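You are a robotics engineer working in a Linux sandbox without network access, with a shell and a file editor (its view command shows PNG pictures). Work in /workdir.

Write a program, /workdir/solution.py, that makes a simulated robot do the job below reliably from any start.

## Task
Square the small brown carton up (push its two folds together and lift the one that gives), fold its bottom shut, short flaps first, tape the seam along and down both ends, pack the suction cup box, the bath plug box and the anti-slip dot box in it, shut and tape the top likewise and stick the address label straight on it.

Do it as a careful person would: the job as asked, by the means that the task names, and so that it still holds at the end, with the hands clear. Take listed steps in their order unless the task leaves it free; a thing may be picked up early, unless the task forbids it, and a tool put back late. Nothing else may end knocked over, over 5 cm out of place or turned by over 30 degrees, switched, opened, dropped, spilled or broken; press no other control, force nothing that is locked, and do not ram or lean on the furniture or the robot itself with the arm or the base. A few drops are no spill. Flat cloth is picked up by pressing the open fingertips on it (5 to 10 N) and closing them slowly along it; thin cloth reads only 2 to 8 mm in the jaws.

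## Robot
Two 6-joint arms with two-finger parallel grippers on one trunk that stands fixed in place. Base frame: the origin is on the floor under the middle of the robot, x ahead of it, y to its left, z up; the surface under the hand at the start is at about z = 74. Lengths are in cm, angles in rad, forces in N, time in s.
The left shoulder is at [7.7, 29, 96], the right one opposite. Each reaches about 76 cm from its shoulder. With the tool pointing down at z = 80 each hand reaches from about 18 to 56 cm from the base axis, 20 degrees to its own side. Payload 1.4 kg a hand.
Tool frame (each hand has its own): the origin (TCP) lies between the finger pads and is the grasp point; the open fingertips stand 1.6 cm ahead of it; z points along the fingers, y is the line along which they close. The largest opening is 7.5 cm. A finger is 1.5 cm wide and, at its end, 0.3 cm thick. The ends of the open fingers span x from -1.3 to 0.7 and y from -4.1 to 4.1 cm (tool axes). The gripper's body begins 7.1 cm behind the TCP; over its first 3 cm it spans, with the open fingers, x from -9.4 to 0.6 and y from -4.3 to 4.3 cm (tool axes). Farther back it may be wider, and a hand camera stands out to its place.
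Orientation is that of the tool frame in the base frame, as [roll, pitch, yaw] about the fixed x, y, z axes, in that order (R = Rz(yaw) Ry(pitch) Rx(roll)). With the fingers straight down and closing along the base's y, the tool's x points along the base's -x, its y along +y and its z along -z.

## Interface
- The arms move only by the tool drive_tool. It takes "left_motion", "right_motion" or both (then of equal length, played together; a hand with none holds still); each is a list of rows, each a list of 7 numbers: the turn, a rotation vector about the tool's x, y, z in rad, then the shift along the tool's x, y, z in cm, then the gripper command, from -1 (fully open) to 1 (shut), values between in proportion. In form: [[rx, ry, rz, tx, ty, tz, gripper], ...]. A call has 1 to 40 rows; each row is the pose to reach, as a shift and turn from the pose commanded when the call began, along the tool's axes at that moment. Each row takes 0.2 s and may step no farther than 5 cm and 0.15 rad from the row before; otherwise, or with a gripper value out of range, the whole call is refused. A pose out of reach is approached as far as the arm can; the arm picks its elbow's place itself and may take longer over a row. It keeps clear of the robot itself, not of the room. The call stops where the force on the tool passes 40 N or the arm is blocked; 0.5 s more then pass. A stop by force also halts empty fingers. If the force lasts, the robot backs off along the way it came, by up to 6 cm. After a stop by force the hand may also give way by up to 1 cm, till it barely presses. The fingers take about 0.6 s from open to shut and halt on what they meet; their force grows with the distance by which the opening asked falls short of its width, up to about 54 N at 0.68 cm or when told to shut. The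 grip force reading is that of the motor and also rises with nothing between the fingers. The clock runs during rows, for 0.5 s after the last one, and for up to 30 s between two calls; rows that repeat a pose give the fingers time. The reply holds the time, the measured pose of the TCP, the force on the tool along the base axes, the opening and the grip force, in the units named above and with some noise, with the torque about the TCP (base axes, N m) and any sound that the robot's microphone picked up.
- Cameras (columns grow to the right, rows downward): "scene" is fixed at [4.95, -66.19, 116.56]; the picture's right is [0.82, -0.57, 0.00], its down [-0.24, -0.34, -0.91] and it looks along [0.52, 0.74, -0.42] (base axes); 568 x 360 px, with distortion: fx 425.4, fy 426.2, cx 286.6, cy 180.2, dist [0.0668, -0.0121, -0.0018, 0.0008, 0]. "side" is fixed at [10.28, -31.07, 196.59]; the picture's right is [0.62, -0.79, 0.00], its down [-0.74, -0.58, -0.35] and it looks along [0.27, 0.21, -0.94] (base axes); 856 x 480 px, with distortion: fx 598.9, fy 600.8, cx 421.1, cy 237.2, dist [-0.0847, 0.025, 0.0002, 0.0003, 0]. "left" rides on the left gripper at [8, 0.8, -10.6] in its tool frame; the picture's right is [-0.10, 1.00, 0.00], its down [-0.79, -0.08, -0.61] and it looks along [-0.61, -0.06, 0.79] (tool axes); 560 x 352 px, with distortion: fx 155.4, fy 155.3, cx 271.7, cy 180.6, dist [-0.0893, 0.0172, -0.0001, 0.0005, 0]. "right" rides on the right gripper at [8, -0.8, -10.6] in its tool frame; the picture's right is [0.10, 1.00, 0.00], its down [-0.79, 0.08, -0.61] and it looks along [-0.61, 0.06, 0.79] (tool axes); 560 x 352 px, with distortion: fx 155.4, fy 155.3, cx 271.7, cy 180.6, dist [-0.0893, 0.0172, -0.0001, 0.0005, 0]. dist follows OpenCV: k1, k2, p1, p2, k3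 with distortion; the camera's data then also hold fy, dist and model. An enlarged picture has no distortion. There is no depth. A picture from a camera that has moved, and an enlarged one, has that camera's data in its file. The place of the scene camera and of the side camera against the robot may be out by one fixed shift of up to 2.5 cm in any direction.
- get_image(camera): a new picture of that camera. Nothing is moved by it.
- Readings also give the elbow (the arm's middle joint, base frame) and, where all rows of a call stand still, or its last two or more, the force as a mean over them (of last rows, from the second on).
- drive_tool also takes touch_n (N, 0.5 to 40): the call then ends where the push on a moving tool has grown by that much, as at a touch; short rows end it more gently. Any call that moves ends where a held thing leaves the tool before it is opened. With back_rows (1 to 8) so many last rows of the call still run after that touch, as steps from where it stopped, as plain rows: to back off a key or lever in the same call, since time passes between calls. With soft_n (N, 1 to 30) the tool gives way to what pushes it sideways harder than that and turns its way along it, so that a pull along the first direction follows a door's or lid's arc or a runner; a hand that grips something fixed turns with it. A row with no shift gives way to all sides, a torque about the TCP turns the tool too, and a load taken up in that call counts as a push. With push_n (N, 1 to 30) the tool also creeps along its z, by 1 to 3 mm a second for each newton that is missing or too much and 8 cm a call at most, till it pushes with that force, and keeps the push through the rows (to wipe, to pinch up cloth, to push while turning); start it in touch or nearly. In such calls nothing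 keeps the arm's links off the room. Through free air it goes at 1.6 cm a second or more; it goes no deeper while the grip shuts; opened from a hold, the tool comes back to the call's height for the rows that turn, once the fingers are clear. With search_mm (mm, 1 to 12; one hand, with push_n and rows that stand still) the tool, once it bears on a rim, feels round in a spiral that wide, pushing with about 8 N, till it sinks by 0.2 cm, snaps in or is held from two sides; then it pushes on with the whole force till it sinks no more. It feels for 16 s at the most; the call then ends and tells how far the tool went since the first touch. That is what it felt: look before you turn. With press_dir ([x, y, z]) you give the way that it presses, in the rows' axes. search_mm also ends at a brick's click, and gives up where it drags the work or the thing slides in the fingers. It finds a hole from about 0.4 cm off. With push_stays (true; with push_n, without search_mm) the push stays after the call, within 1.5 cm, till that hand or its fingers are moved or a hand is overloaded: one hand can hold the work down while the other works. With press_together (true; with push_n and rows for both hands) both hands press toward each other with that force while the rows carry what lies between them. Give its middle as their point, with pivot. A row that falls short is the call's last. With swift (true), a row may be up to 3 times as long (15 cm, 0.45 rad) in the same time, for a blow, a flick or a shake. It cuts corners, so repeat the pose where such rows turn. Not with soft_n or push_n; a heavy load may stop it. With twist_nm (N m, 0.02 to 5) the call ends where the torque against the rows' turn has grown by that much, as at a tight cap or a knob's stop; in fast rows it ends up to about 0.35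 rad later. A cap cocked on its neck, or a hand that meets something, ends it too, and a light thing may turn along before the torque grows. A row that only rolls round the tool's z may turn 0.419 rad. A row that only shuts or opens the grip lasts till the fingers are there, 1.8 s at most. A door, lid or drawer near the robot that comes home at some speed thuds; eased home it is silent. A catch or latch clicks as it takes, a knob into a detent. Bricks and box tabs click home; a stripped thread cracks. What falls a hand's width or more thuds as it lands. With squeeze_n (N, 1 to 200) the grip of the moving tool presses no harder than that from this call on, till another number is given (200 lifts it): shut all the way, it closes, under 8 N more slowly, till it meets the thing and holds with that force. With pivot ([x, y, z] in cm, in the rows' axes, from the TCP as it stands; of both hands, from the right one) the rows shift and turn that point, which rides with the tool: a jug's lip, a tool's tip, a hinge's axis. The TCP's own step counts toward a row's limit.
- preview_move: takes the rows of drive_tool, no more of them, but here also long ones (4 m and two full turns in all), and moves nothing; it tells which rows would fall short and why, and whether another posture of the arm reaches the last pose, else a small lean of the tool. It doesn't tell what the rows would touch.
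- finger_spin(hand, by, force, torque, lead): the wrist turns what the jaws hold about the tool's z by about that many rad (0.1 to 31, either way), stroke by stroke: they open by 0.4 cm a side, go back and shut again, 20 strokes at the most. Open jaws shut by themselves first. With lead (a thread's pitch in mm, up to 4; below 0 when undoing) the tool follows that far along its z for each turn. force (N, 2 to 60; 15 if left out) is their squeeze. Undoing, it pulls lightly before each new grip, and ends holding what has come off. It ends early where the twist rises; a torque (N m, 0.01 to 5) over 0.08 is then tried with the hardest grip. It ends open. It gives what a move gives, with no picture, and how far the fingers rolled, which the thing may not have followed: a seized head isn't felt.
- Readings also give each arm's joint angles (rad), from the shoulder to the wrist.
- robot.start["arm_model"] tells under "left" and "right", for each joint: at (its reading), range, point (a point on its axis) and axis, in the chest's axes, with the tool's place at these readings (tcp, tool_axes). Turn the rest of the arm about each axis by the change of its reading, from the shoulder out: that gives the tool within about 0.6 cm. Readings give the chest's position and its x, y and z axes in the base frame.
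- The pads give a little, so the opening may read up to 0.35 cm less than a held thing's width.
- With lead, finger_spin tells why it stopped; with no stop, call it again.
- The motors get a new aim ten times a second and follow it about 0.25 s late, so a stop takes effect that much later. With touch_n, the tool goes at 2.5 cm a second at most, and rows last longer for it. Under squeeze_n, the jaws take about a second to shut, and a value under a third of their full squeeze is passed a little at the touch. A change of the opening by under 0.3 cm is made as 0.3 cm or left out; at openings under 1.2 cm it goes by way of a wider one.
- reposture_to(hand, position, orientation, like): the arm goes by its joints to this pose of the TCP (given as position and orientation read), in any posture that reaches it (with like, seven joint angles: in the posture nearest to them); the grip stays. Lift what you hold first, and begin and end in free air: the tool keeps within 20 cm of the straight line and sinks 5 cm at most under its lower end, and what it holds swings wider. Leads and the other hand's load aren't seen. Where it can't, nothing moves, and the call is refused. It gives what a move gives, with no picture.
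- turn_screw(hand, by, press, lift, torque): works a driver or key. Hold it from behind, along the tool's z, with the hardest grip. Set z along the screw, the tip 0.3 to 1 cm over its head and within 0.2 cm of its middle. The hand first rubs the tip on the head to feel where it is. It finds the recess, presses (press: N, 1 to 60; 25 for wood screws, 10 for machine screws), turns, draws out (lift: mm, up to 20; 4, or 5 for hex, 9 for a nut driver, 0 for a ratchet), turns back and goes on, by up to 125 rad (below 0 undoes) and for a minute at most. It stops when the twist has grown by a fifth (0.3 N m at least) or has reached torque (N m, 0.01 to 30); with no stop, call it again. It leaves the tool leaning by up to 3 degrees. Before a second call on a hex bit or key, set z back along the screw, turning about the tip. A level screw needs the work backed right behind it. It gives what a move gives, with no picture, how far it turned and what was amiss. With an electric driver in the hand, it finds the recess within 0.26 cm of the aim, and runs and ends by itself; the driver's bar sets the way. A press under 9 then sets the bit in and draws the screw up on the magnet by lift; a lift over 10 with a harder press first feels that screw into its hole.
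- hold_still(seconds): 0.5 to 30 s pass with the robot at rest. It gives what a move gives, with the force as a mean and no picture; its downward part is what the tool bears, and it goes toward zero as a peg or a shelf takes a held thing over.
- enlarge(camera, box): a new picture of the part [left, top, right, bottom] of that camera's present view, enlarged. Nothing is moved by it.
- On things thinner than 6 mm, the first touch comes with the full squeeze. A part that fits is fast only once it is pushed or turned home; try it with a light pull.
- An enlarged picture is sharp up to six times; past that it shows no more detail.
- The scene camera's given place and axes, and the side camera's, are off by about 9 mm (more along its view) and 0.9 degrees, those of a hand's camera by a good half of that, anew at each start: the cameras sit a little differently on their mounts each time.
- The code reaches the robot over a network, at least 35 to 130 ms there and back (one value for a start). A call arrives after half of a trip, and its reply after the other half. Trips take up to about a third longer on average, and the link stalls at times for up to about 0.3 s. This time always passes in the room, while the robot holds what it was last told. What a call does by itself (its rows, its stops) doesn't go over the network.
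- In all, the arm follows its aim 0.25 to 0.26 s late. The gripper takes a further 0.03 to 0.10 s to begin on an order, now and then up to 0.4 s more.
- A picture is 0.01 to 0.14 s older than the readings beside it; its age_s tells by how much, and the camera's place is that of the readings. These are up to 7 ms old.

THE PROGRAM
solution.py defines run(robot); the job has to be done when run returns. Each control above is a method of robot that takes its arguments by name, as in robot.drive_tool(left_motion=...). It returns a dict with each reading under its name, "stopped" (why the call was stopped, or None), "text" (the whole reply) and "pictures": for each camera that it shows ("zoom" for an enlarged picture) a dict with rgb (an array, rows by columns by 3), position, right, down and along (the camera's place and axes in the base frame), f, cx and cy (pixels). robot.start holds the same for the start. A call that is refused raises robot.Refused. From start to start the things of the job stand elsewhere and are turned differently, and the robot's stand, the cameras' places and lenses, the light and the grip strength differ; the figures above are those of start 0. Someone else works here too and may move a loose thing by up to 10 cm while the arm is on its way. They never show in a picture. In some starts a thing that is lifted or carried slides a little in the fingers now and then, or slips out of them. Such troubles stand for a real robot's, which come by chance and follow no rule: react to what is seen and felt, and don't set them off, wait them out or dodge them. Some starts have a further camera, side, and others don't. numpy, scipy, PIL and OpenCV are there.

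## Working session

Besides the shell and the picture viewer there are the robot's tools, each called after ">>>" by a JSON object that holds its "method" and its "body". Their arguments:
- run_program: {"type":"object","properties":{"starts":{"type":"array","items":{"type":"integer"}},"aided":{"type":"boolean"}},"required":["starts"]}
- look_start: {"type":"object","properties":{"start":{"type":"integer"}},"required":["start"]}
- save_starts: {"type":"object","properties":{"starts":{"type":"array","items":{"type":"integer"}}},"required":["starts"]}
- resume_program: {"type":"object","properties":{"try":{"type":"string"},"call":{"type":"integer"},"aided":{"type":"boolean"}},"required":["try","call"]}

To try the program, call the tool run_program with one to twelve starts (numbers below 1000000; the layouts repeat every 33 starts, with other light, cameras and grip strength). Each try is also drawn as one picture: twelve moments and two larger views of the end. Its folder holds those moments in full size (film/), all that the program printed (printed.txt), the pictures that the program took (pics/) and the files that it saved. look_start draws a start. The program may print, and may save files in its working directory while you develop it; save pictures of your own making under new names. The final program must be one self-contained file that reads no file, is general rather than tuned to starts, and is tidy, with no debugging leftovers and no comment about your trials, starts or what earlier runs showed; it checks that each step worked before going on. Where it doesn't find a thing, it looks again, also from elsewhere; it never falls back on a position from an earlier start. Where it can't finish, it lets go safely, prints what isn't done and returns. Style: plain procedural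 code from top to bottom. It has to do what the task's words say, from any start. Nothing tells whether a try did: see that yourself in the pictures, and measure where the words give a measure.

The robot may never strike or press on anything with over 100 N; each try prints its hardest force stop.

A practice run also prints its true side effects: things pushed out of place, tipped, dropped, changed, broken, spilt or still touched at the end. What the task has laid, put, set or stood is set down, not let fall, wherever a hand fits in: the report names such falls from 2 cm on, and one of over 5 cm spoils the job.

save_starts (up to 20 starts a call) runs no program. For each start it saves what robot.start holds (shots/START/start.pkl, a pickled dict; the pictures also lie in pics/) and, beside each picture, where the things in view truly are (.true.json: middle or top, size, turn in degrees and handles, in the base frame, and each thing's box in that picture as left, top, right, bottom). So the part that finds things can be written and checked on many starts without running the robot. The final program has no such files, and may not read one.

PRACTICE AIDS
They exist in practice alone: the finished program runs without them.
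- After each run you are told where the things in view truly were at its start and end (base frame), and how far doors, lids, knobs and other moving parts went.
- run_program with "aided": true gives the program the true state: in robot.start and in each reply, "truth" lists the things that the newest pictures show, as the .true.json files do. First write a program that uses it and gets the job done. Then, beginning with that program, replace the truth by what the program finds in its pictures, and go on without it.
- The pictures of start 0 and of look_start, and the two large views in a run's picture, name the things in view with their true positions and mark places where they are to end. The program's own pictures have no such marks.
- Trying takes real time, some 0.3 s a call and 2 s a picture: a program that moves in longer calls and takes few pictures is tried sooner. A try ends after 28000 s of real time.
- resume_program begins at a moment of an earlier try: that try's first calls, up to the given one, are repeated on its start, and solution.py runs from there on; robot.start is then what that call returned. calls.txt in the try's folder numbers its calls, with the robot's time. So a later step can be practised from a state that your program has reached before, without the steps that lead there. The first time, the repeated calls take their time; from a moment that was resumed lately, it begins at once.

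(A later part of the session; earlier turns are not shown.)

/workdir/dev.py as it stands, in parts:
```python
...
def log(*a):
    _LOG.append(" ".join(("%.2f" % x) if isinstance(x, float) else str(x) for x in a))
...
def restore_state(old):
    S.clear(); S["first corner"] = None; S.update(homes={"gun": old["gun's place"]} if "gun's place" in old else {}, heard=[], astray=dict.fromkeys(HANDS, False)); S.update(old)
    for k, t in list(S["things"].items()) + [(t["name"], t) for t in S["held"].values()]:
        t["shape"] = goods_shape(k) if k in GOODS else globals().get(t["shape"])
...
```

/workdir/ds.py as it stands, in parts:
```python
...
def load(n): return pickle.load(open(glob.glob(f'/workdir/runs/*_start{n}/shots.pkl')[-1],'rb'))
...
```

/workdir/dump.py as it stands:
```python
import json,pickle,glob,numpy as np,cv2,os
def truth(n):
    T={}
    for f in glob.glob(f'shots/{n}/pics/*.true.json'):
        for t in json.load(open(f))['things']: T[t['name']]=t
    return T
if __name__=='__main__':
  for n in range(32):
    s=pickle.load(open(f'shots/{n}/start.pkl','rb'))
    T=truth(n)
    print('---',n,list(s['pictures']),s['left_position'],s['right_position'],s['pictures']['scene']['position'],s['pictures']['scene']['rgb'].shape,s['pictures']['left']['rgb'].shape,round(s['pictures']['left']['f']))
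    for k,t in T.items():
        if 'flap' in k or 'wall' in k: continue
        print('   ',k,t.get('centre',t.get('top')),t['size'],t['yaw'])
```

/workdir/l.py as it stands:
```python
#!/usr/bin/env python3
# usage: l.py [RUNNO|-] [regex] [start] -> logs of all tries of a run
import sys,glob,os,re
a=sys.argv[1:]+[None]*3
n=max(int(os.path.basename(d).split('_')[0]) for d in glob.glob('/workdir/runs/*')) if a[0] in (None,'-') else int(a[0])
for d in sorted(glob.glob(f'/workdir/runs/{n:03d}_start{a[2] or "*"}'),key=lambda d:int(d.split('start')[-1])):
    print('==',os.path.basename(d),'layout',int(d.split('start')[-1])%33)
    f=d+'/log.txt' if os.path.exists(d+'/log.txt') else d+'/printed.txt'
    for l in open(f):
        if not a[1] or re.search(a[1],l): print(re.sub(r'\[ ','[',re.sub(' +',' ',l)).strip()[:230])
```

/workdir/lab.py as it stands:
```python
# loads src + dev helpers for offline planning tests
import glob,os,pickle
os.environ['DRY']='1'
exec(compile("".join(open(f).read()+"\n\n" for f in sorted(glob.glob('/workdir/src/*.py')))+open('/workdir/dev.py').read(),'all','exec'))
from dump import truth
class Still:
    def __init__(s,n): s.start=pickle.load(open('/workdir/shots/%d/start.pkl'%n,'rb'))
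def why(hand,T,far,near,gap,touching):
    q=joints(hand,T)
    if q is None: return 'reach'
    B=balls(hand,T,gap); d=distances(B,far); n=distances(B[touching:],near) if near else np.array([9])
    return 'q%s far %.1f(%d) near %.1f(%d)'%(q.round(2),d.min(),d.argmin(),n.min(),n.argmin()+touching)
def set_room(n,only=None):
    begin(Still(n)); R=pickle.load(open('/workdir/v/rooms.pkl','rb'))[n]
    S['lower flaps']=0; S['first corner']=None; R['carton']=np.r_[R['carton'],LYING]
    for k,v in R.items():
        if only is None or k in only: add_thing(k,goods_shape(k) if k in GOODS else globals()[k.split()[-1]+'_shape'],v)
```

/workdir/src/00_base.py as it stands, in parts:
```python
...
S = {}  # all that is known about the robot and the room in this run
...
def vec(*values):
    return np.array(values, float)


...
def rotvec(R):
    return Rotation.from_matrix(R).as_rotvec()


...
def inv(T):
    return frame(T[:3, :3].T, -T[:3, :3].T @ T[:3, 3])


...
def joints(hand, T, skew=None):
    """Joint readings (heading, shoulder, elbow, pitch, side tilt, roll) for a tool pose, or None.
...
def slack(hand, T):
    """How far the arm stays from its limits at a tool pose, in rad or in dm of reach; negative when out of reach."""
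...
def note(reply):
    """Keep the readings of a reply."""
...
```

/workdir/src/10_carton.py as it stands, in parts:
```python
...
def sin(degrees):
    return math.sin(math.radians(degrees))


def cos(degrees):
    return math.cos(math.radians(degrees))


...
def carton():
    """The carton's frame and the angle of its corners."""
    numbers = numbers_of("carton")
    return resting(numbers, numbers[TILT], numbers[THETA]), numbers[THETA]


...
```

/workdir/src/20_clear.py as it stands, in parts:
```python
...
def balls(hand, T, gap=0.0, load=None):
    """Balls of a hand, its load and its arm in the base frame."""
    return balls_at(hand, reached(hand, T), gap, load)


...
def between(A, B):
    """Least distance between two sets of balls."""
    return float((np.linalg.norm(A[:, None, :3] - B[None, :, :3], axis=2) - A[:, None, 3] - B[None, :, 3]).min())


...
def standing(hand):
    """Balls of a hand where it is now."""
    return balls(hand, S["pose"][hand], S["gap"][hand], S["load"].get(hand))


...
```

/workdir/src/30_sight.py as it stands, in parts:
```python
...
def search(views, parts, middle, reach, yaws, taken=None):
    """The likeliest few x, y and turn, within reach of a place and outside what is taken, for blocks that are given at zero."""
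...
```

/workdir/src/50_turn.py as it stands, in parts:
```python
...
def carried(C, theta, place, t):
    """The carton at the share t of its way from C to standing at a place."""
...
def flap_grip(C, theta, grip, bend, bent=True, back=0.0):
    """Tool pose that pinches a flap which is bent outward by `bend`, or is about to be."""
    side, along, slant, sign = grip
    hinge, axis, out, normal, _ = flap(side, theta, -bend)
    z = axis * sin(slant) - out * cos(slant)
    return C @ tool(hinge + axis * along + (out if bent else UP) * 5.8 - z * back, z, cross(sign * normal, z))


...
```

View /workdir/v/lk.jpg

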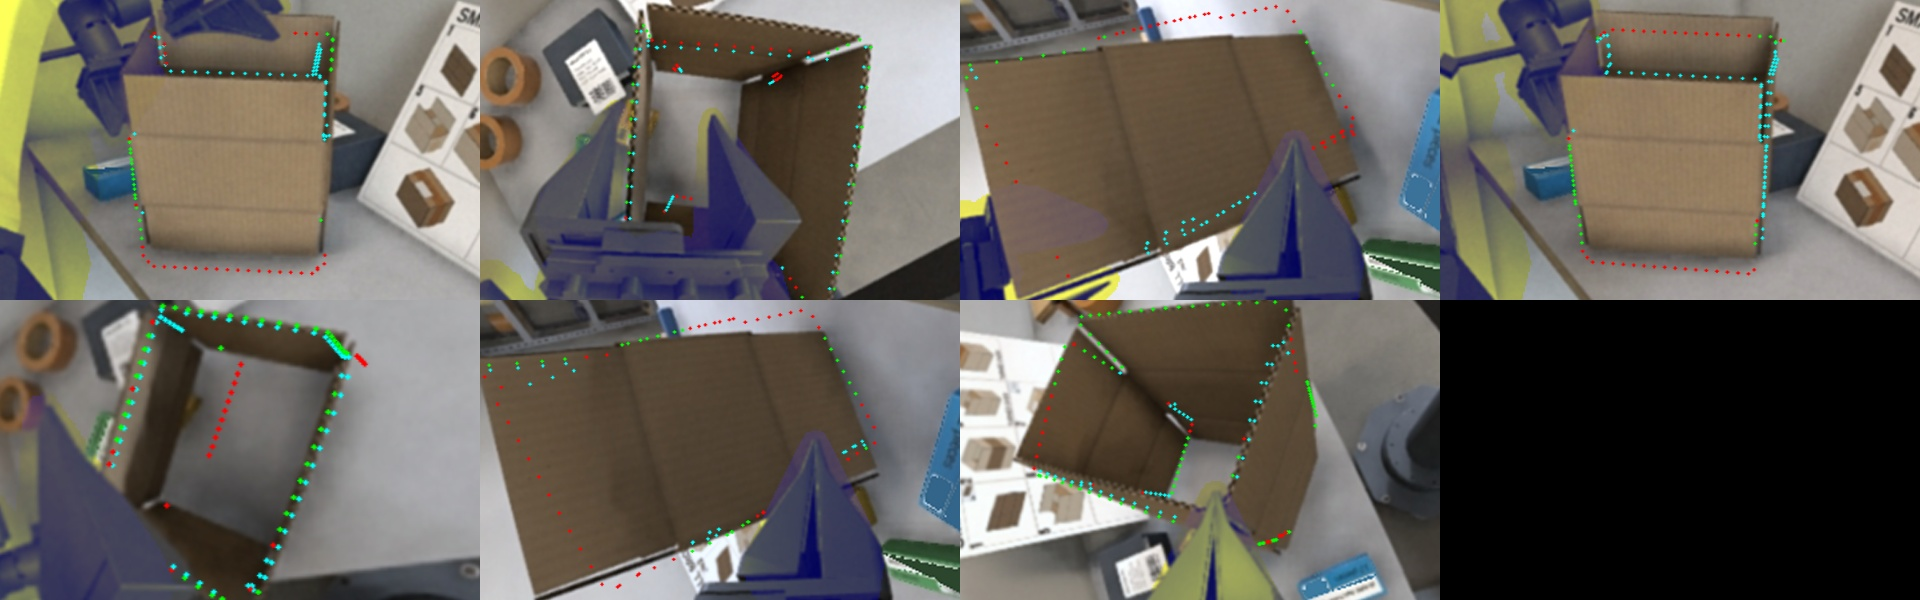

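```bash
cd /workdir && export OMP_NUM_THREADS=1 && python - <<'E'
import pickle
R=pickle.load(open('runs/075_start278/rec.pkl','rb'))
for n,name,kw,r,aim in R:
    if n in (72,73,74,75): print(n,name,kw,r['text'][:900].replace('\n',' | '),'\n',aim['right'].round(2))
E
sed -n 95,260p src/00_base.py
```

```text
72 drive_tool {} time: 176.0 | left_position: [37.52, 12.24, 86.48] | left_orientation: [-2.255, -0.012, -3.039] | left_ft_force: [-0.7, -0.4, 0.0] | left_wrist_torque: [0.03, -0.03, -0.03] | left_finger_gap: 0.0 | left_grip_force: 34.9 | left_joint angles: [0.129, 0.443, 0.0, 2.042, 0.391, 0.714, 0.36] | left_elbow: [19.19, 28.29, 119.82] | right_position: [28.47, -14.54, 92.96] | right_orientation: [-1.881, 0.016, -1.948] | right_ft_force: [-0.5, 0.1, -1.4] | right_wrist_torque: [0.04, -0.31, -0.07] | right_finger_gap: 0.35 | right_grip_force: 50.5 | right_joint angles: [1.216, 0.232, 0.0, 2.276, 0.693, 2.829, 0.079] | right_elbow: [8.82, -22.4, 121.7] | right joints allow a turn about the tool's z of: [2.094, -2.269] | chest position: [0.01, -0.02, 95.99] | chest axes: [[1.0, 0.0, 0.0], [0.0, 1.0, 0.0], [0.0, 0.0, 1.0]] 
 [[-3.600e-01 -4.200e-01  8.300e-01  3.059e+01]
 [-9.100e-01 -5.000e-02 -4.100e-01 -1.769e+01]
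 [ 2.100e-01 -9.100e-01 -3.700e-01  8.951e+01]
 [ 0.000e+00  0.000e+00  0.000e+00  1.000e+00]]
73 drive_tool {} time: 183.4 | left_position: [37.52, 12.24, 86.48] | left_orientation: [-2.255, -0.012, -3.039] | left_ft_force: [-0.2, -0.8, -0.5] | left_wrist_torque: [-0.02, -0.03, 0.04] | left_finger_gap: 0.0 | left_grip_force: 34.8 | left_joint angles: [0.129, 0.443, 0.0, 2.042, 0.391, 0.714, 0.36] | left_elbow: [19.19, 28.29, 119.82] | right_position: [49.73, -2.26, 104.75] | right_orientation: [-2.637, -0.532, -0.989] | right_ft_force: [2.0, 3.4, 10.7] | right_wrist_torque: [0.7, 0.46, -0.22] | right_finger_gap: 0.28 | right_grip_force: 51.2 | right_joint angles: [0.813, 0.595, 0.0, 1.065, 1.03, 2.147, -1.614] | right_elbow: [17.51, -17.8, 117.9] | right joints allow a turn about the tool's z of: [3.84, -0.349] | chest position: [0.0, -0.02, 95.99] | chest axes: [[1.0, 0.0, 0.0001], [0.0, 1.0, 0.0], [-0.0001, 0.0, 1.0]] 
 [[-3.600e-01 -4.200e-01  8.300e-01  3.113e+01]
 [-9.100e-01 -5.000e-02 -4.100e-01 -1.763e+01]
 [ 2.100e-01 -9.100e-01 -3.700e-01  9.196e+01]
 [ 0.000e+00  0.000e+00  0.000e+00  1.000e+00]]
74 drive_tool {} time: 184.8 | left_position: [37.52, 12.24, 86.48] | left_orientation: [-2.255, -0.012, -3.039] | left_ft_force: [0.2, 0.2, -1.6] | left_mean force: [-0.06, -0.02, -1.39] | left_wrist_torque: [0.03, 0.02, 0.05] | left_finger_gap: 0.0 | left_grip_force: 35.3 | left_joint angles: [0.129, 0.443, 0.0, 2.042, 0.391, 0.714, 0.36] | left_elbow: [19.19, 28.29, 119.82] | right_position: [50.0, -2.29, 105.42] | right_orientation: [-2.601, -0.532, -1.021] | right_ft_force: [-1.3, -2.3, -0.8] | right_mean force: [-0.82, -1.27, -0.57] | right_wrist_torque: [0.05, -0.06, -0.04] | right_finger_gap: 1.98 | right_grip_force: 0.1 | right_joint angles: [0.813, 0.59, 0.0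, 1.058, 1.014, 2.159, -1.606] | right_elbow: [17.5, -17.91, 117.89] | right hand out of reach, approached as far as the arm can: row 1 (row 1: the arm can't take that pose from this posture; short by 0.0 cm and 0.227 rad) | right joints allow a turn about the tool's z of: [1.222, 
 [[ 6.700e-01 -6.200e-01  4.100e-01  4.987e+01]
 [-5.300e-01 -7.900e-01 -3.100e-01 -6.350e+00]
 [ 5.100e-01 -1.000e-02 -8.600e-01  9.779e+01]
 [ 0.000e+00  0.000e+00  0.000e+00  1.000e+00]]
75 drive_tool {} time: 186.2 | left_position: [37.52, 12.24, 86.48] | left_orientation: [-2.255, -0.012, -3.039] | left_ft_force: [0.3, -0.1, -0.9] | left_mean force: [-0.11, -0.37, -1.29] | left_wrist_torque: [0.0, 0.0, 0.03] | left_finger_gap: 0.0 | left_grip_force: 34.9 | left_joint angles: [0.129, 0.443, 0.0, 2.042, 0.391, 0.714, 0.36] | left_elbow: [19.19, 28.29, 119.82] | right_position: [49.97, -2.33, 105.31] | right_orientation: [-2.606, -0.534, -1.019] | right_ft_force: [0.6, 0.5, 1.5] | right_mean force: [0.92, 0.67, 0.66] | right_wrist_torque: [0.01, -0.02, -0.03] | right_finger_gap: 5.98 | right_grip_force: 0.1 | right_joint angles: [0.813, 0.59, 0.0, 1.059, 1.016, 2.159, -1.607] | right_elbow: [17.5, -17.91, 117.89] | right joints allow a turn about the tool's z of: [1.222, -0.349] | chest position: [0.01, -0.02, 95.99] | chest axes: [[1.0, 0.0, 0.0], [0.0, 1.0, 0.0], [0.0, 0.0, 1.0]] 
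 [[  0.55  -0.63   0.55  51.8 ]
 [ -0.66  -0.73  -0.18  -4.58]
 [  0.52  -0.27  -0.81 102.63]
 [  0.     0.     0.     1.  ]]
ARM_BASE = {"left": vec(6, 30, 96), "right": vec(6, -30, 96)}
UPPER_ARM, FOREARM, WRIST_LINK, TILT_MOTOR = 26.4, 25.23, 7.4, 9.5
WRIST = vec(-4.4, 0, -16.63)
TIP = vec(0, 0, 1.6)
AS_READ = np.zeros(9)
STIFFNESS = vec(76, 76, 80, 12.5, 10.3, 10)  # N m a rad
JOINT_PLAY = np.radians([0.22, 0.7, 0.7, 0.6, 0.5, 0.45])  # by so much a joint trails its command
JOINT_LOW = vec(-2.55, -1.536, 0.035, -1.536, -1.536, -2.059)
JOINT_HIGH = vec(2.55, 2.059, 3.054, 1.536, 1.536, 2.059)


def joints(hand, T, skew=None):
    """Joint readings (heading, shoulder, elbow, pitch, side tilt, roll) for a tool pose, or None.

    An arm's skew is what its joints truly stand at beyond their readings, and the shift of its base."""
    skew = S["skew"][hand] if skew is None else skew
    w = T[:3, :3] @ WRIST + T[:3, 3] - ARM_BASE[hand] - skew[6:]
    heading = math.atan2(w[1], w[0])
    out = vec(math.cos(heading), math.sin(heading), 0)
    side = vec(-out[1], out[0], 0)
    z = T[:3, 2]
    tilt = math.asin(min(1.0, max(-1.0, z @ side)))
    slope = math.atan2(z[2], z @ out)
    r = w @ out - 2.0 - WRIST_LINK * math.cos(slope)
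    h = w[2] - WRIST_LINK * math.sin(slope)
    d = math.hypot(r, h)
    c = (d * d - UPPER_ARM ** 2 - FOREARM ** 2) / (2 * UPPER_ARM * FOREARM)
    if abs(c) > 1:
        return None
    bend = math.acos(c)
    rise = math.atan2(h, r) + math.atan2(FOREARM * math.sin(bend), UPPER_ARM + FOREARM * math.cos(bend))
    shoulder = math.pi / 2 - rise
    elbow = 1.811 - shoulder - (rise - bend)
    pitch = wrap(math.pi / 2 - shoulder - elbow - slope, 2 * math.pi)
    x0 = out * math.sin(slope) - UP * math.cos(slope)
    roll = math.atan2(T[:3, 0] @ cross(z, x0), T[:3, 0] @ x0)
    return vec(heading, shoulder, elbow, pitch, tilt, roll) - skew[:6]


def reached(hand, T):
    q = joints(hand, T)
    if q is None:
        raise Failed("a pose is out of the %s arm's reach" % hand)
    return q


def arm_chain(hand, q, skew=None):
    """Tool pose and the points shoulder, elbow, pitch joint, wrist and end of the tilt motor for joint readings."""
    skew = S["skew"][hand] if skew is None else skew
    q = q + skew[:6]
    out = vec(math.cos(q[0]), math.sin(q[0]), 0)
    side = vec(-out[1], out[0], 0)
    slopes = (math.pi / 2 - q[1], 1.811 - q[1] - q[2], math.pi / 2 - q[1] - q[2] - q[3])
    points = [ARM_BASE[hand] + skew[6:] + 2.0 * out]
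    for length, slope in zip((UPPER_ARM, FOREARM, WRIST_LINK), slopes):
        d = out * math.cos(slope) + UP * math.sin(slope)
        points.append(points[-1] + length * d)
    z = d * math.cos(q[4]) + side * math.sin(q[4])
    x0 = out * math.sin(slope) - UP * math.cos(slope)
    return tool(points[-1], z, x0 * math.cos(q[5]) + cross(z, x0) * math.sin(q[5]), WRIST), points + [points[-1] - TILT_MOTOR * x0]


def slack(hand, T):
    """How far the arm stays from its limits at a tool pose, in rad or in dm of reach; negative when out of reach."""
    q = joints(hand, T)
    if q is None:
        return -1.0
    bend = q[2] + S["skew"][hand][2] - 0.24
    return float(min((q - JOINT_LOW).min(), (JOINT_HIGH - q).min(), 0.65 * bend ** 2 - 0.03, 2.9 - q[2]))


def within_reach(hand, poses):
    """Which of many tool poses are not plainly too far off."""
    return np.linalg.norm(poses[:, :3, :3] @ (WRIST - WRIST_LINK * UP) + poses[:, :3, 3] - ARM_BASE[hand], axis=1) < UPPER_ARM + FOREARM + 3


def bearing(hand, T, force, point=TIP, torque=(0, 0, 0)):
    """The pose to command so that the soft arm stands at T while its `point` pushes with `force` (N)."""
    q, load = joints(hand, T), np.zeros(6)
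    if q is None:
        return T
    for i in range(6):
        U = arm_chain(hand, q + 1e-4 * np.eye(6)[i])[0]
        spin = U[:3, :3] @ T[:3, :3].T
        load[i] = (at(U, point) - at(T, point)) @ force / 1e-2 + vec(spin[2, 1], spin[0, 2], spin[1, 0]) @ torque / 1e-4
    return arm_chain(hand, np.clip(q + load / STIFFNESS, JOINT_LOW + 0.01, JOINT_HIGH - 0.01))[0]


def note(reply):
    """Keep the readings of a reply."""
    for hand in HANDS:
        if hand + "_position" in reply:
            R = Rotation.from_euler("xyz", reply[hand + "_orientation"]).as_matrix()
            S["read"][hand] = frame(R, reply[hand + "_position"])
            q = joints(hand, S["read"][hand], AS_READ)
            S["pose"][hand] = S["read"][hand] if q is None else arm_chain(hand, q)[0]
            S["force"][hand] = np.array(reply[hand + "_ft_force"], float)
            S["gap"][hand] = float(reply[hand + "_finger_gap"])
    S["heard"] += re.findall(r"\w+", " ".join(re.findall("heard: (.*)", reply.get("text", ""))))
    return reply


def skew_for(hand, offsets, shift):
    """The skew for joint offsets in degrees; with no further shift the readings hold straight ahead of the shoulder."""
    work = tool((30, ARM_BASE[hand][1], 99), -UP, (-1, 0, 0))
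    skew = np.r_[np.radians(offsets), 0, 0, 0]
    skew[6:] = work[:3, 3] - arm_chain(hand, joints(hand, work, AS_READ), skew)[0][:3, 3] + shift
    return skew


def set_skew(hand, skew):
    for kept in (S["pose"], S["aim"]):
        kept[hand] = arm_chain(hand, reached(hand, kept[hand]), skew)[0]
    S["skew"][hand] = skew


def gap_command(cm):
    return 1.0 - 2.0 * min(max(cm, 0.0), 7.5) / 7.5


def line(A, B, cm=2.5, rad=0.11, least=1):
    """Poses from A (left out) to B in even steps."""
    d, a = apart(A, B)
    n = max(least, math.ceil(d / cm - 1e-6), math.ceil(a / rad - 1e-6))
    return [blend(A, B, (i + 1) / n) for i in range(n)]


def through(start, poses, cm=2.5, rad=0.11):
    path = []
    for T in poses:
        path += line(path[-1] if path else start, T, cm, rad)
    return path


def ahead_of_friction(hand, path):
    """The poses to command for a path: each joint is led by as much as its friction makes it trail."""
    sent, last = [], joints(hand, S["aim"][hand])
    for T in path:
        q = joints(hand, T)
        if q is not None and last is not None:
            S["lead"][hand] = np.clip(S["lead"][hand] + 4 * (q - last) / JOINT_PLAY, -1, 1)
            T = arm_chain(hand, np.clip(q + S["lead"][hand] * S["play"][hand], JOINT_LOW + 0.005, JOINT_HIGH - 0.005), AS_READ)[0]
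        sent.append(T)
        last = q
    return sent


def send(robot, rows, **options):
    """Command some poses in one call. A stop drops the commands of both hands, so a hand that was to hold still is given its own again."""
    before, motions = dict(S["read"]), {}
    for hand in rows:
        steps = [inv(S["sent"][hand]) @ T for T in rows[hand]]
        motions[hand + "_motion"] = [[float(v) for v in (*rotvec(D[:3, :3]), *D[:3, 3], S["grip"][hand])] for D in steps]
    reply = note(robot.drive_tool(**motions, **options))
    reply = dict(reply, cut_short=bool(reply["stopped"]) or "out of reach" in reply["text"])
    for hand in HANDS:
        S["astray"][hand] |= reply["cut_short"]
        if hand in rows:
            S["sent"][hand] = S["read"][hand] if reply["cut_short"] else rows[hand][-1]
    if reply["stopped"] and len(rows) == 1:
        wanted = dict(S["sent"])
        S["sent"].update({hand: before[hand] for hand in HANDS if hand not in rows})
        count = max(len(line(S["sent"][hand], wanted[hand], 1.0, 0.05)) for hand in HANDS)
        if count > 1:
            send(robot, {hand: line(S["sent"][hand], wanted[hand], least=count) for hand in HANDS})
    return reply
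```

```bash
cd /workdir && export OMP_NUM_THREADS=1 && sed -n 260,352p src/00_base.py; grep -n "^7[1-5]" runs/075_start278/calls.txt | cut -c1-400; cat k24.py
```

```text
    return reply


def drive(robot, paths, grips=None, **options):
    """Play lists of tool poses, one a row, given in the base frame for one hand or both."""
    S["grip"].update(grips or {})
    S["views"].clear()
    count = max(len(p) for p in paths.values())
    rows = {hand: [] for hand in paths}
    for poses in zip(*[ahead_of_friction(hand, path + path[-1:] * (count - len(path))) for hand, path in paths.items()]):
        steps = {hand: ((rows[hand] or [S["sent"][hand]])[-1], T, 4.9, 0.148) for hand, T in zip(paths, poses)}
        parts = max(len(line(*step)) for step in steps.values())
        rows = {hand: rows[hand] + line(*steps[hand], parts) for hand in paths}
    while any(rows.values()):
        reply = send(robot, {hand: rows[hand][:40] for hand in paths}, **options)
        for hand in paths:
            S["aim"][hand] = S["pose"][hand].copy() if reply["cut_short"] else paths[hand][-1]
            S["lead"][hand] *= not reply["cut_short"]
        slipped = re.search(r"row (\d+) \((\w+) hand\): the held thing left", reply["text"])
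        if slipped and slipped[2] in S["held"]:
            raise Failed("the %s slipped from the fingers" % S["held"][slipped[2]]["name"])
        if slipped:
            rows = {hand: rows[hand][int(slipped[1]):] or rows[hand][-1:] for hand in paths}
            parts = max(len(line(S["sent"][hand], rows[hand][0], 2.0, 0.1)) for hand in paths)
            rows = {hand: line(S["sent"][hand], rows[hand][0], 2.0, 0.1, parts) + rows[hand][1:] for hand in paths}
        else:
            rows = {hand: [] if reply["cut_short"] else rows[hand][40:] for hand in paths}
    return reply


def renew_command(robot, hand):
    """After a stop a hand's command is known only roughly; give it anew in the base frame."""
    if S["astray"][hand]:
        T, S["astray"][hand] = S["sent"][hand], False
        try:
            note(robot.reposture_to(hand=hand, position=T[:3, 3].tolist(), orientation=Rotation.from_matrix(T[:3, :3]).as_euler("xyz").tolist()))
        except robot.Refused:
            log("! renew refused")  #DEV
            S["astray"][hand] = True


def move(robot, hand, *poses, cm=2.5, rad=0.11, grip=None, **options):
    path = through(S["aim"][hand], poses, cm, rad)
    return drive(robot, {hand: path}, None if grip is None else {hand: grip}, **options)


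def move_both(robot, left, right, cm=2.5, rad=0.11, **options):
    """Take both hands through their lists of poses in step."""
    paths = {hand: [S["aim"][hand]] for hand in HANDS}
    for goals in zip(left, right):
        count = max(len(line(paths[hand][-1], T, cm, rad)) for hand, T in zip(HANDS, goals))
        for hand, T in zip(HANDS, goals):
            paths[hand] += line(paths[hand][-1], T, cm, rad, count)
    return drive(robot, {hand: path[1:] for hand, path in paths.items()}, **options)


def settle(robot, hand, T, within=0.2):
    """Bring a hand to a pose nearby, and make up for what its readings say it falls short."""
    aim = T
    for _ in range(3):
        move(robot, hand, aim, cm=1.5)
        miss = T[:3, 3] - S["pose"][hand][:3, 3]
        if np.abs(miss).max() < within:
            break
        aim = shifted(aim, np.clip(0.7 * miss, -0.5, 0.5))


def set_grip(robot, hand, value, rows=3, **options):
    return drive(robot, {hand: [S["aim"][hand]] * rows}, {hand: value}, **options)


def wait(robot, seconds):
    note(robot.hold_still(seconds=seconds))


def joint_path(hand, A, B, cm=4.0, rad=0.14):
    """Poses from A to B along a straight line in joint space."""
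    a, b = reached(hand, A), reached(hand, B)
    n = 1
    while True:
        path = [arm_chain(hand, a + (b - a) * (i + 1) / n)[0] for i in range(n)]
        steps = np.array([apart(P, Q) for P, Q in zip([A] + path, path)])
        worst = max(steps[:, 0].max() / cm, steps[:, 1].max() / rad)
        if worst <= 1:
            return path
        n = max(n + 1, int(n * worst))


def begin(robot):
    S.clear()
    S.update(read={}, pose={}, force={}, gap={}, load={}, held={}, things={}, homes={}, cameras={}, views={}, heard=[], grip=dict.fromkeys(HANDS, OPEN), skew=dict.fromkeys(HANDS, AS_READ))
    note(robot.start)
    S.update(aim=dict(S["pose"]), sent=dict(S["read"]), astray=dict.fromkeys(HANDS, False), lead={hand: np.zeros(6) for hand in HANDS}, play=dict.fromkeys(HANDS, JOINT_PLAY))
71:71 174.5 s drive_tool
72:72 176.0 s drive_tool
73:73 183.4 s drive_tool
74:74 184.8 s drive_tool
75:75 186.2 s drive_tool
710:710 1427.8 s get_image
711:711 1433.6 s drive_tool
712:712 1433.6 s get_image
713:713 1433.7 s get_image
714:714 1433.8 s get_image
715:715 1440.8 s drive_tool
716:716 1440.8 s get_image
717:717 1440.9 s get_image
718:718 1441.0 s get_image
719:719 1442.1 s drive_tool
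720:720 1443.3 s drive_tool
721:721 1445.5 s drive_tool
722:722 1446.6 s drive_tool
723:723 1451.0 s drive_tool
724:724 1451.0 s get_image
725:725 1451.1 s get_image
726:726 1454.3 s drive_tool
727:727 1456.7 s drive_tool
728:728 1456.8 s get_image
729:729 1456.9 s get_image
730:730 1466.3 s drive_tool
731:731 1466.3 s get_image
732:732 1466.5 s get_image
733:733 1468.0 s drive_tool
734:734 1470.0 s drive_tool
735:735 1471.2 s drive_tool
736:736 1473.3 s drive_tool
737:737 1475.3 s drive_tool
738:738 1476.7 s drive_tool
739:739 1477.6 s drive_tool
740:740 1478.6 s drive_tool
741:741 1480.5 s drive_tool
742:742 1484.3 s drive_tool
743:743 1491.1 s drive_tool
744:744 1492.9 s drive_tool
745:745 1494.2 s drive_tool
746:746 1495.2 s drive_tool
747:747 1500.6 s drive_tool
748:748 1505.2 s drive_tool
749:749 1508.7 s drive_tool
750:750 1508.8 s get_image
751:751 1508.9 s get_image
752:752 1509.0 s get_image
753:753 1526.7 s drive_tool
754:754 1526.8 s get_image
755:755 1526.9 s get_image
756:756 1528.1 s drive_tool
757:757 1529.2 s drive_tool
758:758 1530.0 s drive_tool
759:759 1532.2 s drive_tool
exec(open('/workdir/lab.py').read())
import sys
r,s=sys.argv[1].split('/'); d='/workdir/runs/%03d_start%s'%(int(r),s)
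n,old=pickle.load(open(d+'/ck_%s.pkl'%sys.argv[2],'rb')); restore_state(old)
rec=pickle.load(open(d+'/rec.pkl','rb')); hand=sys.argv[4]
want=[i for part in sys.argv[3].split(',') for i in range(int(part.split('-')[0]),int(part.split('-')[-1])+1)]
last=None
for (n,name,kw,r,a0),nx in zip(rec,rec[1:]):
    if n in want and name!='get_image':
        note(r); A=nx[4][hand]; P=S['pose'][hand]
        if np.allclose(A,a0[hand]) and not r['stopped']: continue
        print(n,(P-A)[:3,3].round(1),np.degrees(rotvec(P[:3,:3]@A[:3,:3].T)).round(1),S['force'][hand].round(0),(r['stopped'] or '')[:40])
```

```bash
cd /workdir && export OMP_NUM_THREADS=1 && cat > k52.py <<'E'
exec(open('/workdir/lab.py').read())
d='/workdir/runs/075_start278'
n,old=pickle.load(open(d+'/ck_s2.pkl','rb')); restore_state(old)
C,theta=carton(); grip=[0,-3.5,-30,-1]; bend=25; place=vec(42,-10,52); hand='right'
poses = [flap_grip(carried(C, theta, place, t), theta, grip, bend * max(0, 1 - 4 * t)) for t in np.linspace(0.05, 1, 20)]
rec=pickle.load(open(d+'/rec.pkl','rb'))
note(rec[72][3]); print(rec[72][0], joints(hand,S['pose'][hand]).round(2))
A=flap_grip(C,theta,grip,bend)
for T in poses:
    print(T[:3,3].round(1), joints(hand,T).round(2), round(slack(hand,T),2), round(between(balls(hand,T),standing('left')),1), np.round(np.linalg.norm(rotvec((inv(A)@T)[:3,:3])),2))
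print(S['skew'][hand].round(3))
E
python k52.py
```

```text
73 [ 0.81  0.59  1.07  1.03 -0.57 -1.62]
[ 31.1 -17.6  92.1] [ 1.24  0.27  2.29  0.7  -1.29  0.16] 0.25 17.5 0.09
[ 31.9 -17.3  94.3] [ 1.21  0.2   2.25  0.73 -1.29  0.07] 0.24 17.1 0.08
[ 33.  -17.5  96.3] [ 1.18  0.06  2.31  0.55 -1.3  -0.21] 0.24 18.0 0.09
[ 34.2 -17.5  97.6] [ 1.14 -0.06  2.38  0.33 -1.28 -0.49] 0.26 19.8 0.13
[ 35.4 -17.5  98.7] [ 1.1  -0.14  2.43  0.14 -1.24 -0.73] 0.3 22.1 0.17
[ 36.7 -17.3 100.2] [ 1.04 -0.19  2.37  0.19 -1.12 -0.87] 0.41 23.3 0.21
[ 38.1 -16.9 101.4] [ 0.99 -0.2   2.29  0.25 -1.02 -0.98] 0.52 23.8 0.29
[ 39.5 -16.4 102.3] [ 0.94 -0.18  2.2   0.33 -0.92 -1.08] 0.62 23.8 0.38
[ 40.9 -15.8 103.1] [ 0.89 -0.14  2.1   0.41 -0.83 -1.16] 0.71 23.6 0.47
[ 42.3 -15.  103.6] [ 0.85 -0.09  1.99  0.5  -0.75 -1.24] 0.78 23.2 0.57
[ 43.6 -14.1 103.9] [ 0.83 -0.02  1.88  0.58 -0.69 -1.31] 0.74 22.7 0.67
[ 44.8 -13.1 103.9] [ 0.81  0.06  1.76  0.67 -0.64 -1.38] 0.68 22.0 0.78
[ 45.9 -12.  103.7] [ 0.79  0.15  1.65  0.76 -0.6  -1.45] 0.61 21.1 0.88
[ 46.9 -10.8 103.3] [ 0.79  0.24  1.53  0.85 -0.57 -1.51] 0.55 20.1 0.98
[ 47.8  -9.5 102.6] [ 0.79  0.34  1.41  0.93 -0.56 -1.56] 0.5 18.9 1.08
[ 48.6  -8.4 101.7] [ 0.8   0.43  1.3   1.01 -0.55 -1.62] 0.44 17.5 1.18
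[ 49.1  -7.2 100.6] [ 0.8   0.53  1.19  1.09 -0.55 -1.67] 0.39 15.9 1.28
[49.8 -6.3 99.3] [ 0.81  0.66  1.02  1.22 -0.56 -1.66] 0.32 14.2 1.35
[49.8 -6.3 98.3] [ 0.81  0.66  1.07  1.18 -0.56 -1.66] 0.36 13.7 1.35
[49.8 -6.3 97.3] [ 0.81  0.66  1.11  1.13 -0.56 -1.66] 0.4 13.2 1.35
[ 0.    0.    0.02  0.16  0.04 -0.02  4.13 -0.61 -0.62]
```

```bash
cd /workdir && cat > k53.py <<'E'
import re,glob,numpy as np,sys
for f in sorted(glob.glob('runs/%s_start*/log.txt'%sys.argv[1])):
    L=open(f).read().split('\n'); out=[]
    for i,l in enumerate(L):
        m=re.match(r'! pinch \S+ (\w+) (\[.*?\]) (\d+) \[(.*)\]',l)
        if m and int(m[3])>0:
            p=np.array(m[4].split(),float)
            for k in range(i+1,min(i+30,len(L)-1)):
                if L[k].startswith('! pinch'): break
                if ' set ' in L[k]:
                    q=re.search(r'\[([^\[\]]*)\] yaw (\S+) tip (\S+)',L[k+1])
                    if q:
                        c=np.array(q[1].split(),float); a=np.radians(p[2]); d=c[:2]-p[:2]
                        out.append('%s%s d(%.1f %.1f) y%.0f t%s'%(m[1][0],m[2].replace(' ',''),d@[np.cos(a),np.sin(a)],d@[-np.sin(a),np.cos(a)],float(q[2])-p[2],q[3]))
                    break
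    print(f[5:17],*out)
E
python k53.py '07[3-5]'; ./l.py 075 . 278 | cut -c1-200 | sed -n '/==== 9/,$p' | grep -v "roll \|see feeder\|see gun" | head -100
```

```text
073_start209 l[0,0,-30,1] d(0.2 0.7) y1 t0 r[0,0,-15,1] d(0.4 -0.6) y-1 t1
073_start212 r[0,-3.5,-30,-1] d(0.2 -0.1) y-1 t0
073_start217 l[0,3.5,-15,1] d(0.2 0.2) y0 t0 r[0,3.5,15,1] d(0.4 -0.5) y0 t0
073_start219 r[0,-3.5,-30,-1] d(6.9 0.2) y-3 t19 r[0,0,-15,1] d(0.1 -0.0) y1 t1
073_start220 l[0,0,-30,1] d(0.2 0.6) y0 t0 r[0,-3.5,-15,1] d(0.1 -0.2) y1 t0
073_start222 l[0,0,-30,1] d(0.2 0.1) y0 t0 r[0,0,-15,1] d(0.3 -0.4) y0 t2
073_start223 l[0,0,-30,1] d(0.4 0.3) y0 t0 r[0,-3.5,-15,1] d(0.5 -0.0) y0 t0
073_start224 l[0,3.5,-30,1] d(0.4 0.6) y0 t0 r[0,-3.5,-30,1] d(0.6 0.2) y0 t2
073_start225 l[0,-3.5,-30,1] d(0.6 0.1) y1 t2 r[0,-3.5,-15,1] d(0.6 -0.1) y0 t2
073_start226 l[0,3.5,-30,1] d(0.1 -0.1) y0 t0 r[0,0,-30,1] d(0.1 -0.2) y-1 t0
073_start228 l[0,0,-30,1] d(0.3 0.8) y0 t0 r[0,-3.5,-30,1] d(0.6 0.1) y-1 t1
073_start229 l[0,3.5,-30,1] d(0.5 2.1) y0 t0 r[0,-3.5,-15,1] d(0.3 -0.0) y1 t0
074_start232 l[0,0,-15,1] d(0.9 -0.2) y-2 t0 l[0,3.5,-45,1] d(0.3 -1.5) y-1 t2
074_start233 l[0,3.5,-30,1] d(0.3 -0.1) y0 t0 l[0,3.5,-45,1] d(0.1 -0.5) y-1 t1
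074_start240 l[0,0,-30,1] d(0.0 0.8) y-1 t0 r[0,0,-30,1] d(0.5 0.2) y-1 t0
074_start245 l[0,0,-30,1] d(0.1 0.2) y0 t0 r[0,0,0,1] d(-1.2 1.1) y0 t0
074_start248 l[0,0,-30,1] d(0.1 0.6) y0 t0 r[0,-3.5,-15,1] d(0.3 0.3) y-1 t1
074_start251 l[0,3.5,-45,1] d(0.2 0.6) y0 t0
074_start254 l[0,0,-30,1] d(0.0 0.0) y0 t0 r[0,3.5,-15,1] d(0.1 -0.0) y-361 t0
074_start260
075_start264 l[0,3.5,-30,1] d(0.4 0.6) y0 t1 r[0,-3.5,-15,1] d(0.1 0.3) y0 t0
075_start265 l[0,-3.5,-30,1] d(0.0 -0.1) y0 t0 r[0,3.5,-30,1] d(0.2 -0.1) y-360 t0
075_start266 l[0,3.5,-30,1] d(0.1 -0.5) y0 t1 l[0,3.5,-45,1] d(-0.1 -2.1) y1 t1
075_start271 l[0,0,-30,1] d(0.4 0.4) y0 t0 r[0,0,-15,1] d(0.4 0.2) y-1 t2
075_start276 l[0,0,-30,1] d(0.4 0.7) y0 t0 r[0,-3.5,-15,1] d(0.1 -0.2) y0 t0
075_start278 r[0,-3.5,-30,-1] d(6.2 -0.8) y-2 t13 r[0,3.5,0,1] d(-0.9 1.1) y0 t2
075_start280 l[0,3.5,-30,1] d(1.7 1.7) y0 t3 r[0,-3.5,-15,1] d(0.4 -0.3) y0 t0
075_start282 l[0,0,-30,1] d(0.2 0.2) y0 t0 r[0,0,-15,1] d(0.5 -0.2) y0 t0
075_start283 l[0,3.5,-15,1] d(0.2 0.7) y0 t0 r[0,-3.5,-30,1] d(0.3 -0.4) y0 t0
075_start284 l[0,3.5,-45,1] d(0.4 0.8) y0 t0 r[0,0,-30,1] d(0.6 -0.6) y0 t1
075_start292 l[0,3.5,-30,1] d(-0.1 0.5) y0 t0 r[0,0,-30,1] d(-0.1 -0.4) y0 t0
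075_start293
! ==== 9 fold the short top flaps t926 ck s9 call 467
! short 1.32 (-3.5, -1, 0, 0, 0) (-3.5, -1, 0, 0, 0)
#472 see carton [41. -8.2] [44. 92. -0. 0. 13. 2. -0.] err [0.2 -0.4] [-1 0 0 0 13 2] s65 n152 d0.15
flap 15: -0 0 16 17 lag [0.1 0.8] F [5.7 5.8] [-0.2 0.6]
flap 30: -0 0 34 33 lag [0.2 0.5] F [5.2 5.5] [-0.2 0.8]
flap 45: -0 0 44 45 lag [0.3 0.4] F [5.7 5.3] [-0.2 0.8]
flap 60: -0 0 62 58 lag [0.2 0.3] F [5.2 5.1] [-0.2 0.8]
flap 75: -0 0 78 70 lag [0.3 0.5] F [4.3 5.2] [-0.2 0.8]
flap 90: -0 0 89 88 lag [0.6 0.7] F [3.9 4.5] [-0.2 0.8]
flap 110: -99 0 111 105 lag [0.2 0.7] F [2.7 4.1] [-0.2 0.8]
flap 130: -99 0 131 126 lag [0.3 0.4] F [2. 3.5] [-0.2 0.8]
pinched wall 92 | ? 0 149 144 | [40.9 -7.4 79.2] yaw 44 tip 0
#482 t953 L p[31.4 -3.2 81.9] e[0.2 -0.5 0.8] a1.1 F[-2 1 2] g2.5 R p[45.5 -18. 81.7] e[0. 0.2 0.4] a0.7 F[2 0 4] g2.8
! ==== 10 fold the long top flaps t956 ck s10 call 484
! long 0.63 (1, 30, -30) (-1, 40, 0)
flap 10: 6 8 88 85 lag [0.5 0.2] F [6.5 6.9] [-0.5 -0.2]
flap 22: 14 18 88 86 lag [0.4 0.3] F [6.7 7.3] [-0.5 -0.2]
flap 35: 25 30 88 86 lag [0.5 1.8] F [7.5 7.6] [-0.5 -0.2]
flap 35: 27 31 88 87 lag [0.4 1.5] F [8. 8.] [-0.5 -0.2]
flap 35: 29 32 88 87 lag [0.3 0.5] F [8. 8.3] [-0.4 -0.2]
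flap 48: 47 45 88 88 lag [0.1 0.9] F [7.4 8.7] [-0.4 -0.2]
flap 60: 58 48 88 88 lag [0.1 1.2] F [7.2 10.7] [-0.4 -0.2]
flap 60: 59 48 88 88 lag [0.1 0.9] F [6.8 12.2] [-0.4 -0.2]
#502 drive_tool stopped in row 3 (right hand): the force on the tool passed its limit at 40 N (the readings are from after the stop); the commanded pose is now the measured one
pressed wall 91 | 61 45 88 88 | [41.1 -7.6 79.2] yaw 46 tip 0
#507 see carton [42.3 -7.2] [46. 94. 34. 27. 90. 90. 0.] err [0.6 -0.1] [0 2 1 3 2 4] s83 n187 d0.15 [62, 75, 75, 63]
!! FAILED fold the long top flaps the long flaps do not stay half shut
#516 see carton [41.6 -7.4] [45. 93. 32. 24. 90. 90. 0.] err [-0.1 -0.2] [-1 2 -1 0 2 4] s88 n232 d0.15 [80, 65, 58, 70, 65, 66, 38]
! long 0.63 (1, 30, -30) (-1, 40, 0)
flap 10: 61 30 88 87 lag [1.2 0.4] F [8.8 6.4] [-0.8 -2.9]
flap 10: 61 30 88 87 lag [1.1 0.3] F [10.7 6. ] [-0.8 -2.9]
flap 10: 63 30 88 87 lag [1. 0.1] F [12.3 5.6] [-0.8 -2.9]
flap 10: 63 30 88 87 lag [0.9 0.1] F [13.7 5.3] [-0.8 -2.9]
flap 22: 83 40 89 89 lag [0.4 0.5] F [13.4 5.3] [-0.8 -2.9]
flap 35: 90 50 90 90 lag [0.2 0.9] F [12.8 5.6] [-0.8 -2.9]
flap 48: 90 51 90 90 lag [0.2 1.5] F [12.5 7.6] [-0.8 -2.9]
flap 48: 90 52 90 90 lag [0.3 1.4] F [12.4 9.4] [-0.7 -2.9]
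flap 48: 90 52 90 90 lag [0.2 1.3] F [12.3 11.2] [-0.7 -2.8]
flap 48: 90 51 90 90 lag [0.2 0.8] F [12.2 12.3] [-0.2 -2.4]
flap 60: 90 49 90 90 lag [0.8 1.1] F [12.7 14.5] [0.7 -1.7]
flap 60: 90 49 90 90 lag [0.3 1.1] F [13. 16.] [0.7 -1.7]
flap 60: 90 49 90 90 lag [0.2 1.1] F [13. 16.] [0.7 -1.7]
flap 60: 90 49 90 90 lag [0.1 1.1] F [12.9 16. ] [0.7 -1.7]
#536 drive_tool stopped in row 3 (right hand): the force on the tool passed its limit at 44 N (the readings are from after the stop); the commanded pose is now the measured one
pressed wall 91 | 84 46 89 89 | [42.8 -9.1 79.2] yaw 54 tip 0
#541 see carton [44.8 -7.6] [57. 92. 53. 61. 90. 90. 0.] err [0.4 0.3] [1 1 1 33 2 4] s83 n217 d0.11 [75, 72, 69, 62]
! ==== 11 tape the top t1052 ck s11 call 541
#541 see carton [44.6 -7.6] [56. 92. 53. 62. 90. 90. 0.] err [0.2 0.2] [0 1 0 35 2 4] s77 n212 d0.13
#549 t1070 gripped R p[44. -62.7 76.4] e[-0. 0. 0.] a0.3 F[-1 1 0] g2.2
! straddle (8, 30, 1) 1.20
#554 see carton [44.5 -8.1] [56. 91. 52. 62. 90. 90. 0.] err [0.1 -0.3] [-1 0 0 34 2 4] s77 n166 d0.13
straddle at [9.44 -0.44 -0.3 ]
#558 see carton [43.7 -8.8] [59. 91. 94. 92. 90. 90. 0.] err [-0. -0.4] [-1 0 3 70 0 0] s82 n126 d0.14 [70, 72, 69]
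#561 see in hand [0. -1.4] [0. 0.4 -0. 0.3] s51 n82 d2.94 ck ready90 call 561
!! FAILED tape the top the tape does not catch
#581 see carton [43.8 -9.9] [62. 92. 54. 56. 90. 90. 0.] err [-0.1 -0.3] [0 0 1 34 2 4] s92 n215 d0.12 [84, 63, 59, 86, 82, 72, 58]
#581 see carton [43.8 -9.9] [62. 92. 54. 58. 90. 90. 0.] err [-0.2 -0.3] [0 0 0 36 2 4] s92 n214 d0.12
#589 t1159 gripped R p[43.5 -62.7 76.7] e[0. -0.1 0.2] a0.2 F[-2 3 0] g2.2
! straddle (8, 30, 1) 0.40
#593 see carton [44. -9.9] [62. 91. 53. 50. 90. 90. 0.] err [0.1 -0.3] [0 0 -1 28 2 4] s80 n155 d0.13
straddle at [9.44 -0.57 -0.27]
#597 see carton [43.3 -10.5] [64. 91. 94. 96. 90. 90. 0.] err [-0.1 -0.4] [0 0 3 75 0 0] s78 n129 d0.14 [67, 66, 68]
#600 see in hand [0. -0.9] [0.2 0.6 0. 0.4] s60 n78 d2.61 ck ready90 call 600
!! FAILED tape the top the tape does not catch
#620 see carton [43.6 -11.6] [68. 91. 53. 20. 90. 90. -0.] err [-0.2 -0.3] [0 0 0 -1 2 4] s92 n168 d0.13 [79, 60, 55, 82, 79, 66, 52]
! places 10 [42. -8. 46.] 2.0 [42. -10. 40.] 2.0
! slide 1.5 [44. -12. 68.] [-2. 2. -16.] [0, 1]
#629 see carton [43. -10.8] [51. 92. 52. 14. 90. 90. -0.] err [0.2 0.2] [1 1 -1 -7 2 4] s94 n144 d0.13 [82, 83]
#636 t1261 gripped R p[42.8 -62.4 76.3] e[-0.1 -0. -0.1] a0.4 F[0 0 3] g2.2
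! straddle (8, 30, 1) 1.20
straddle at [9.59 -0.45 -0.27]
#644 see carton [42.1 -11.7] [53. 92. 94. 91. 90. 90. -0.] err [-0.1 -0.4] [0 1 3 70 0 0] s80 n133 d0.13 [69, 66, 67]
#647 see in hand [0. -1.1] [0.2 0.3 0. 0.2] s58 n78 d2.86 ck ready90 call 647
!! FAILED tape the top the tape does not catch
#667 see carton [42.2 -12.8] [57. 92. 54. 21. 90. 90. -0.] err [-0.2 -0.2] [0 1 1 0 2 4] s86 n243 d0.13 [71, 67, 59, 79, 71, 68, 51]
#674 t1345 gripped R p[42.4 -62.2 76.3] e[-0.2 0. -0.1] a0.2 F[0 1 2] g2.2
! straddle (8, 30, 1) 0.49
straddle at [9.43 -0.53 -0.22]
#682 see carton [41.7 -13.4] [59. 92. 94. 92. 90. 90. -0.] err [-0.2 -0.4] [0 1 3 72 0 0] s77 n131 d0.15 [66, 61, 66]
#685 see in hand [0. -1.1] [0.1 0.4 0. 0.2] s54 n80 d2.83 ck ready90 call 685
!! FAILED tape the top the tape does not catch
#705 see carton [42.1 -14.8] [62. 92. 53. 20. 90. 90. -0.] err [-0.1 -0.3] [0 1 0 -1 2 4] s88 n223 d0.12 [76, 61, 54, 81, 76, 68, 46]
! places 10 [42. -8. 46.] 2.0 [42. -10. 40.] 2.0
! slide 1.5 [42. -15. 62.] [-0. 5. -10.] [0, 1]
#714 see carton [42.7 -10.8] [52. 92. 51. 19. 90. 90. -0.] err [0.1 0. ] [0 1 -2 -2 2 4] s85 n139 d0.13 [74, 73]
#721 t1446 gripped R p[42.1 -61.8 76.4] e[-0.2 0.1 -0. ] a0.3 F[0 0 2] g2.2
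! straddle (8, 30, 1) 1.20
straddle at [9.47 -0.58 -0.28]
#729 see carton [41.9 -11.5] [55. 91. 93. 90. 90. 90. -0.] err [-0. -0.3] [0 0 3 69 0 0] s81 n136 d0.13 [70, 65, 70]
#732 see in hand [0. -1.1] [0.3 0.3 0. 0.3] s54 n83 d2.89 ck ready90 call 732
!! FAILED tape the top the tape does not catch
#752 see carton [42.2 -12.7] [58. 92. 53. 20. 90. 90. -0.] err [-0.1 -0.2] [0 1 0 0 2 4] s85 n243 d0.13 [73, 62, 59, 78, 73, 67, 43]
#759 t1532 gripped R p[41.4 -61.8 76.3] e[-0.4 -0.1 -0.2] a0.6 F[-2 2 0] g2.2
! straddle (8, 30, 1) 0.29
straddle at [9.48 -0.65 -0.24]
#767 see carton [41.5 -13.1] [61. 92. 91. 89. 90. 90. -0.] err [-0.3 -0.3] [1 1 0 68 0 0] s75 n136 d0.14 [65, 60, 64]
#770 see in hand [0. -0.8] [0. 0.4 0. 0.2] s57 n77 d2.73 ck ready90 call 770
!! FAILED tape the top the tape does not catch
#790 see carton [41.8 -14.5] [65. 92. 53. 20. 90. 90. -0.] err [-0.2 -0.2] [0 1 0 -1 2 4] s90 n202 d0.12 [72, 63, 54, 81, 71, 69, 37]
! LEFT ['tape the top']
```

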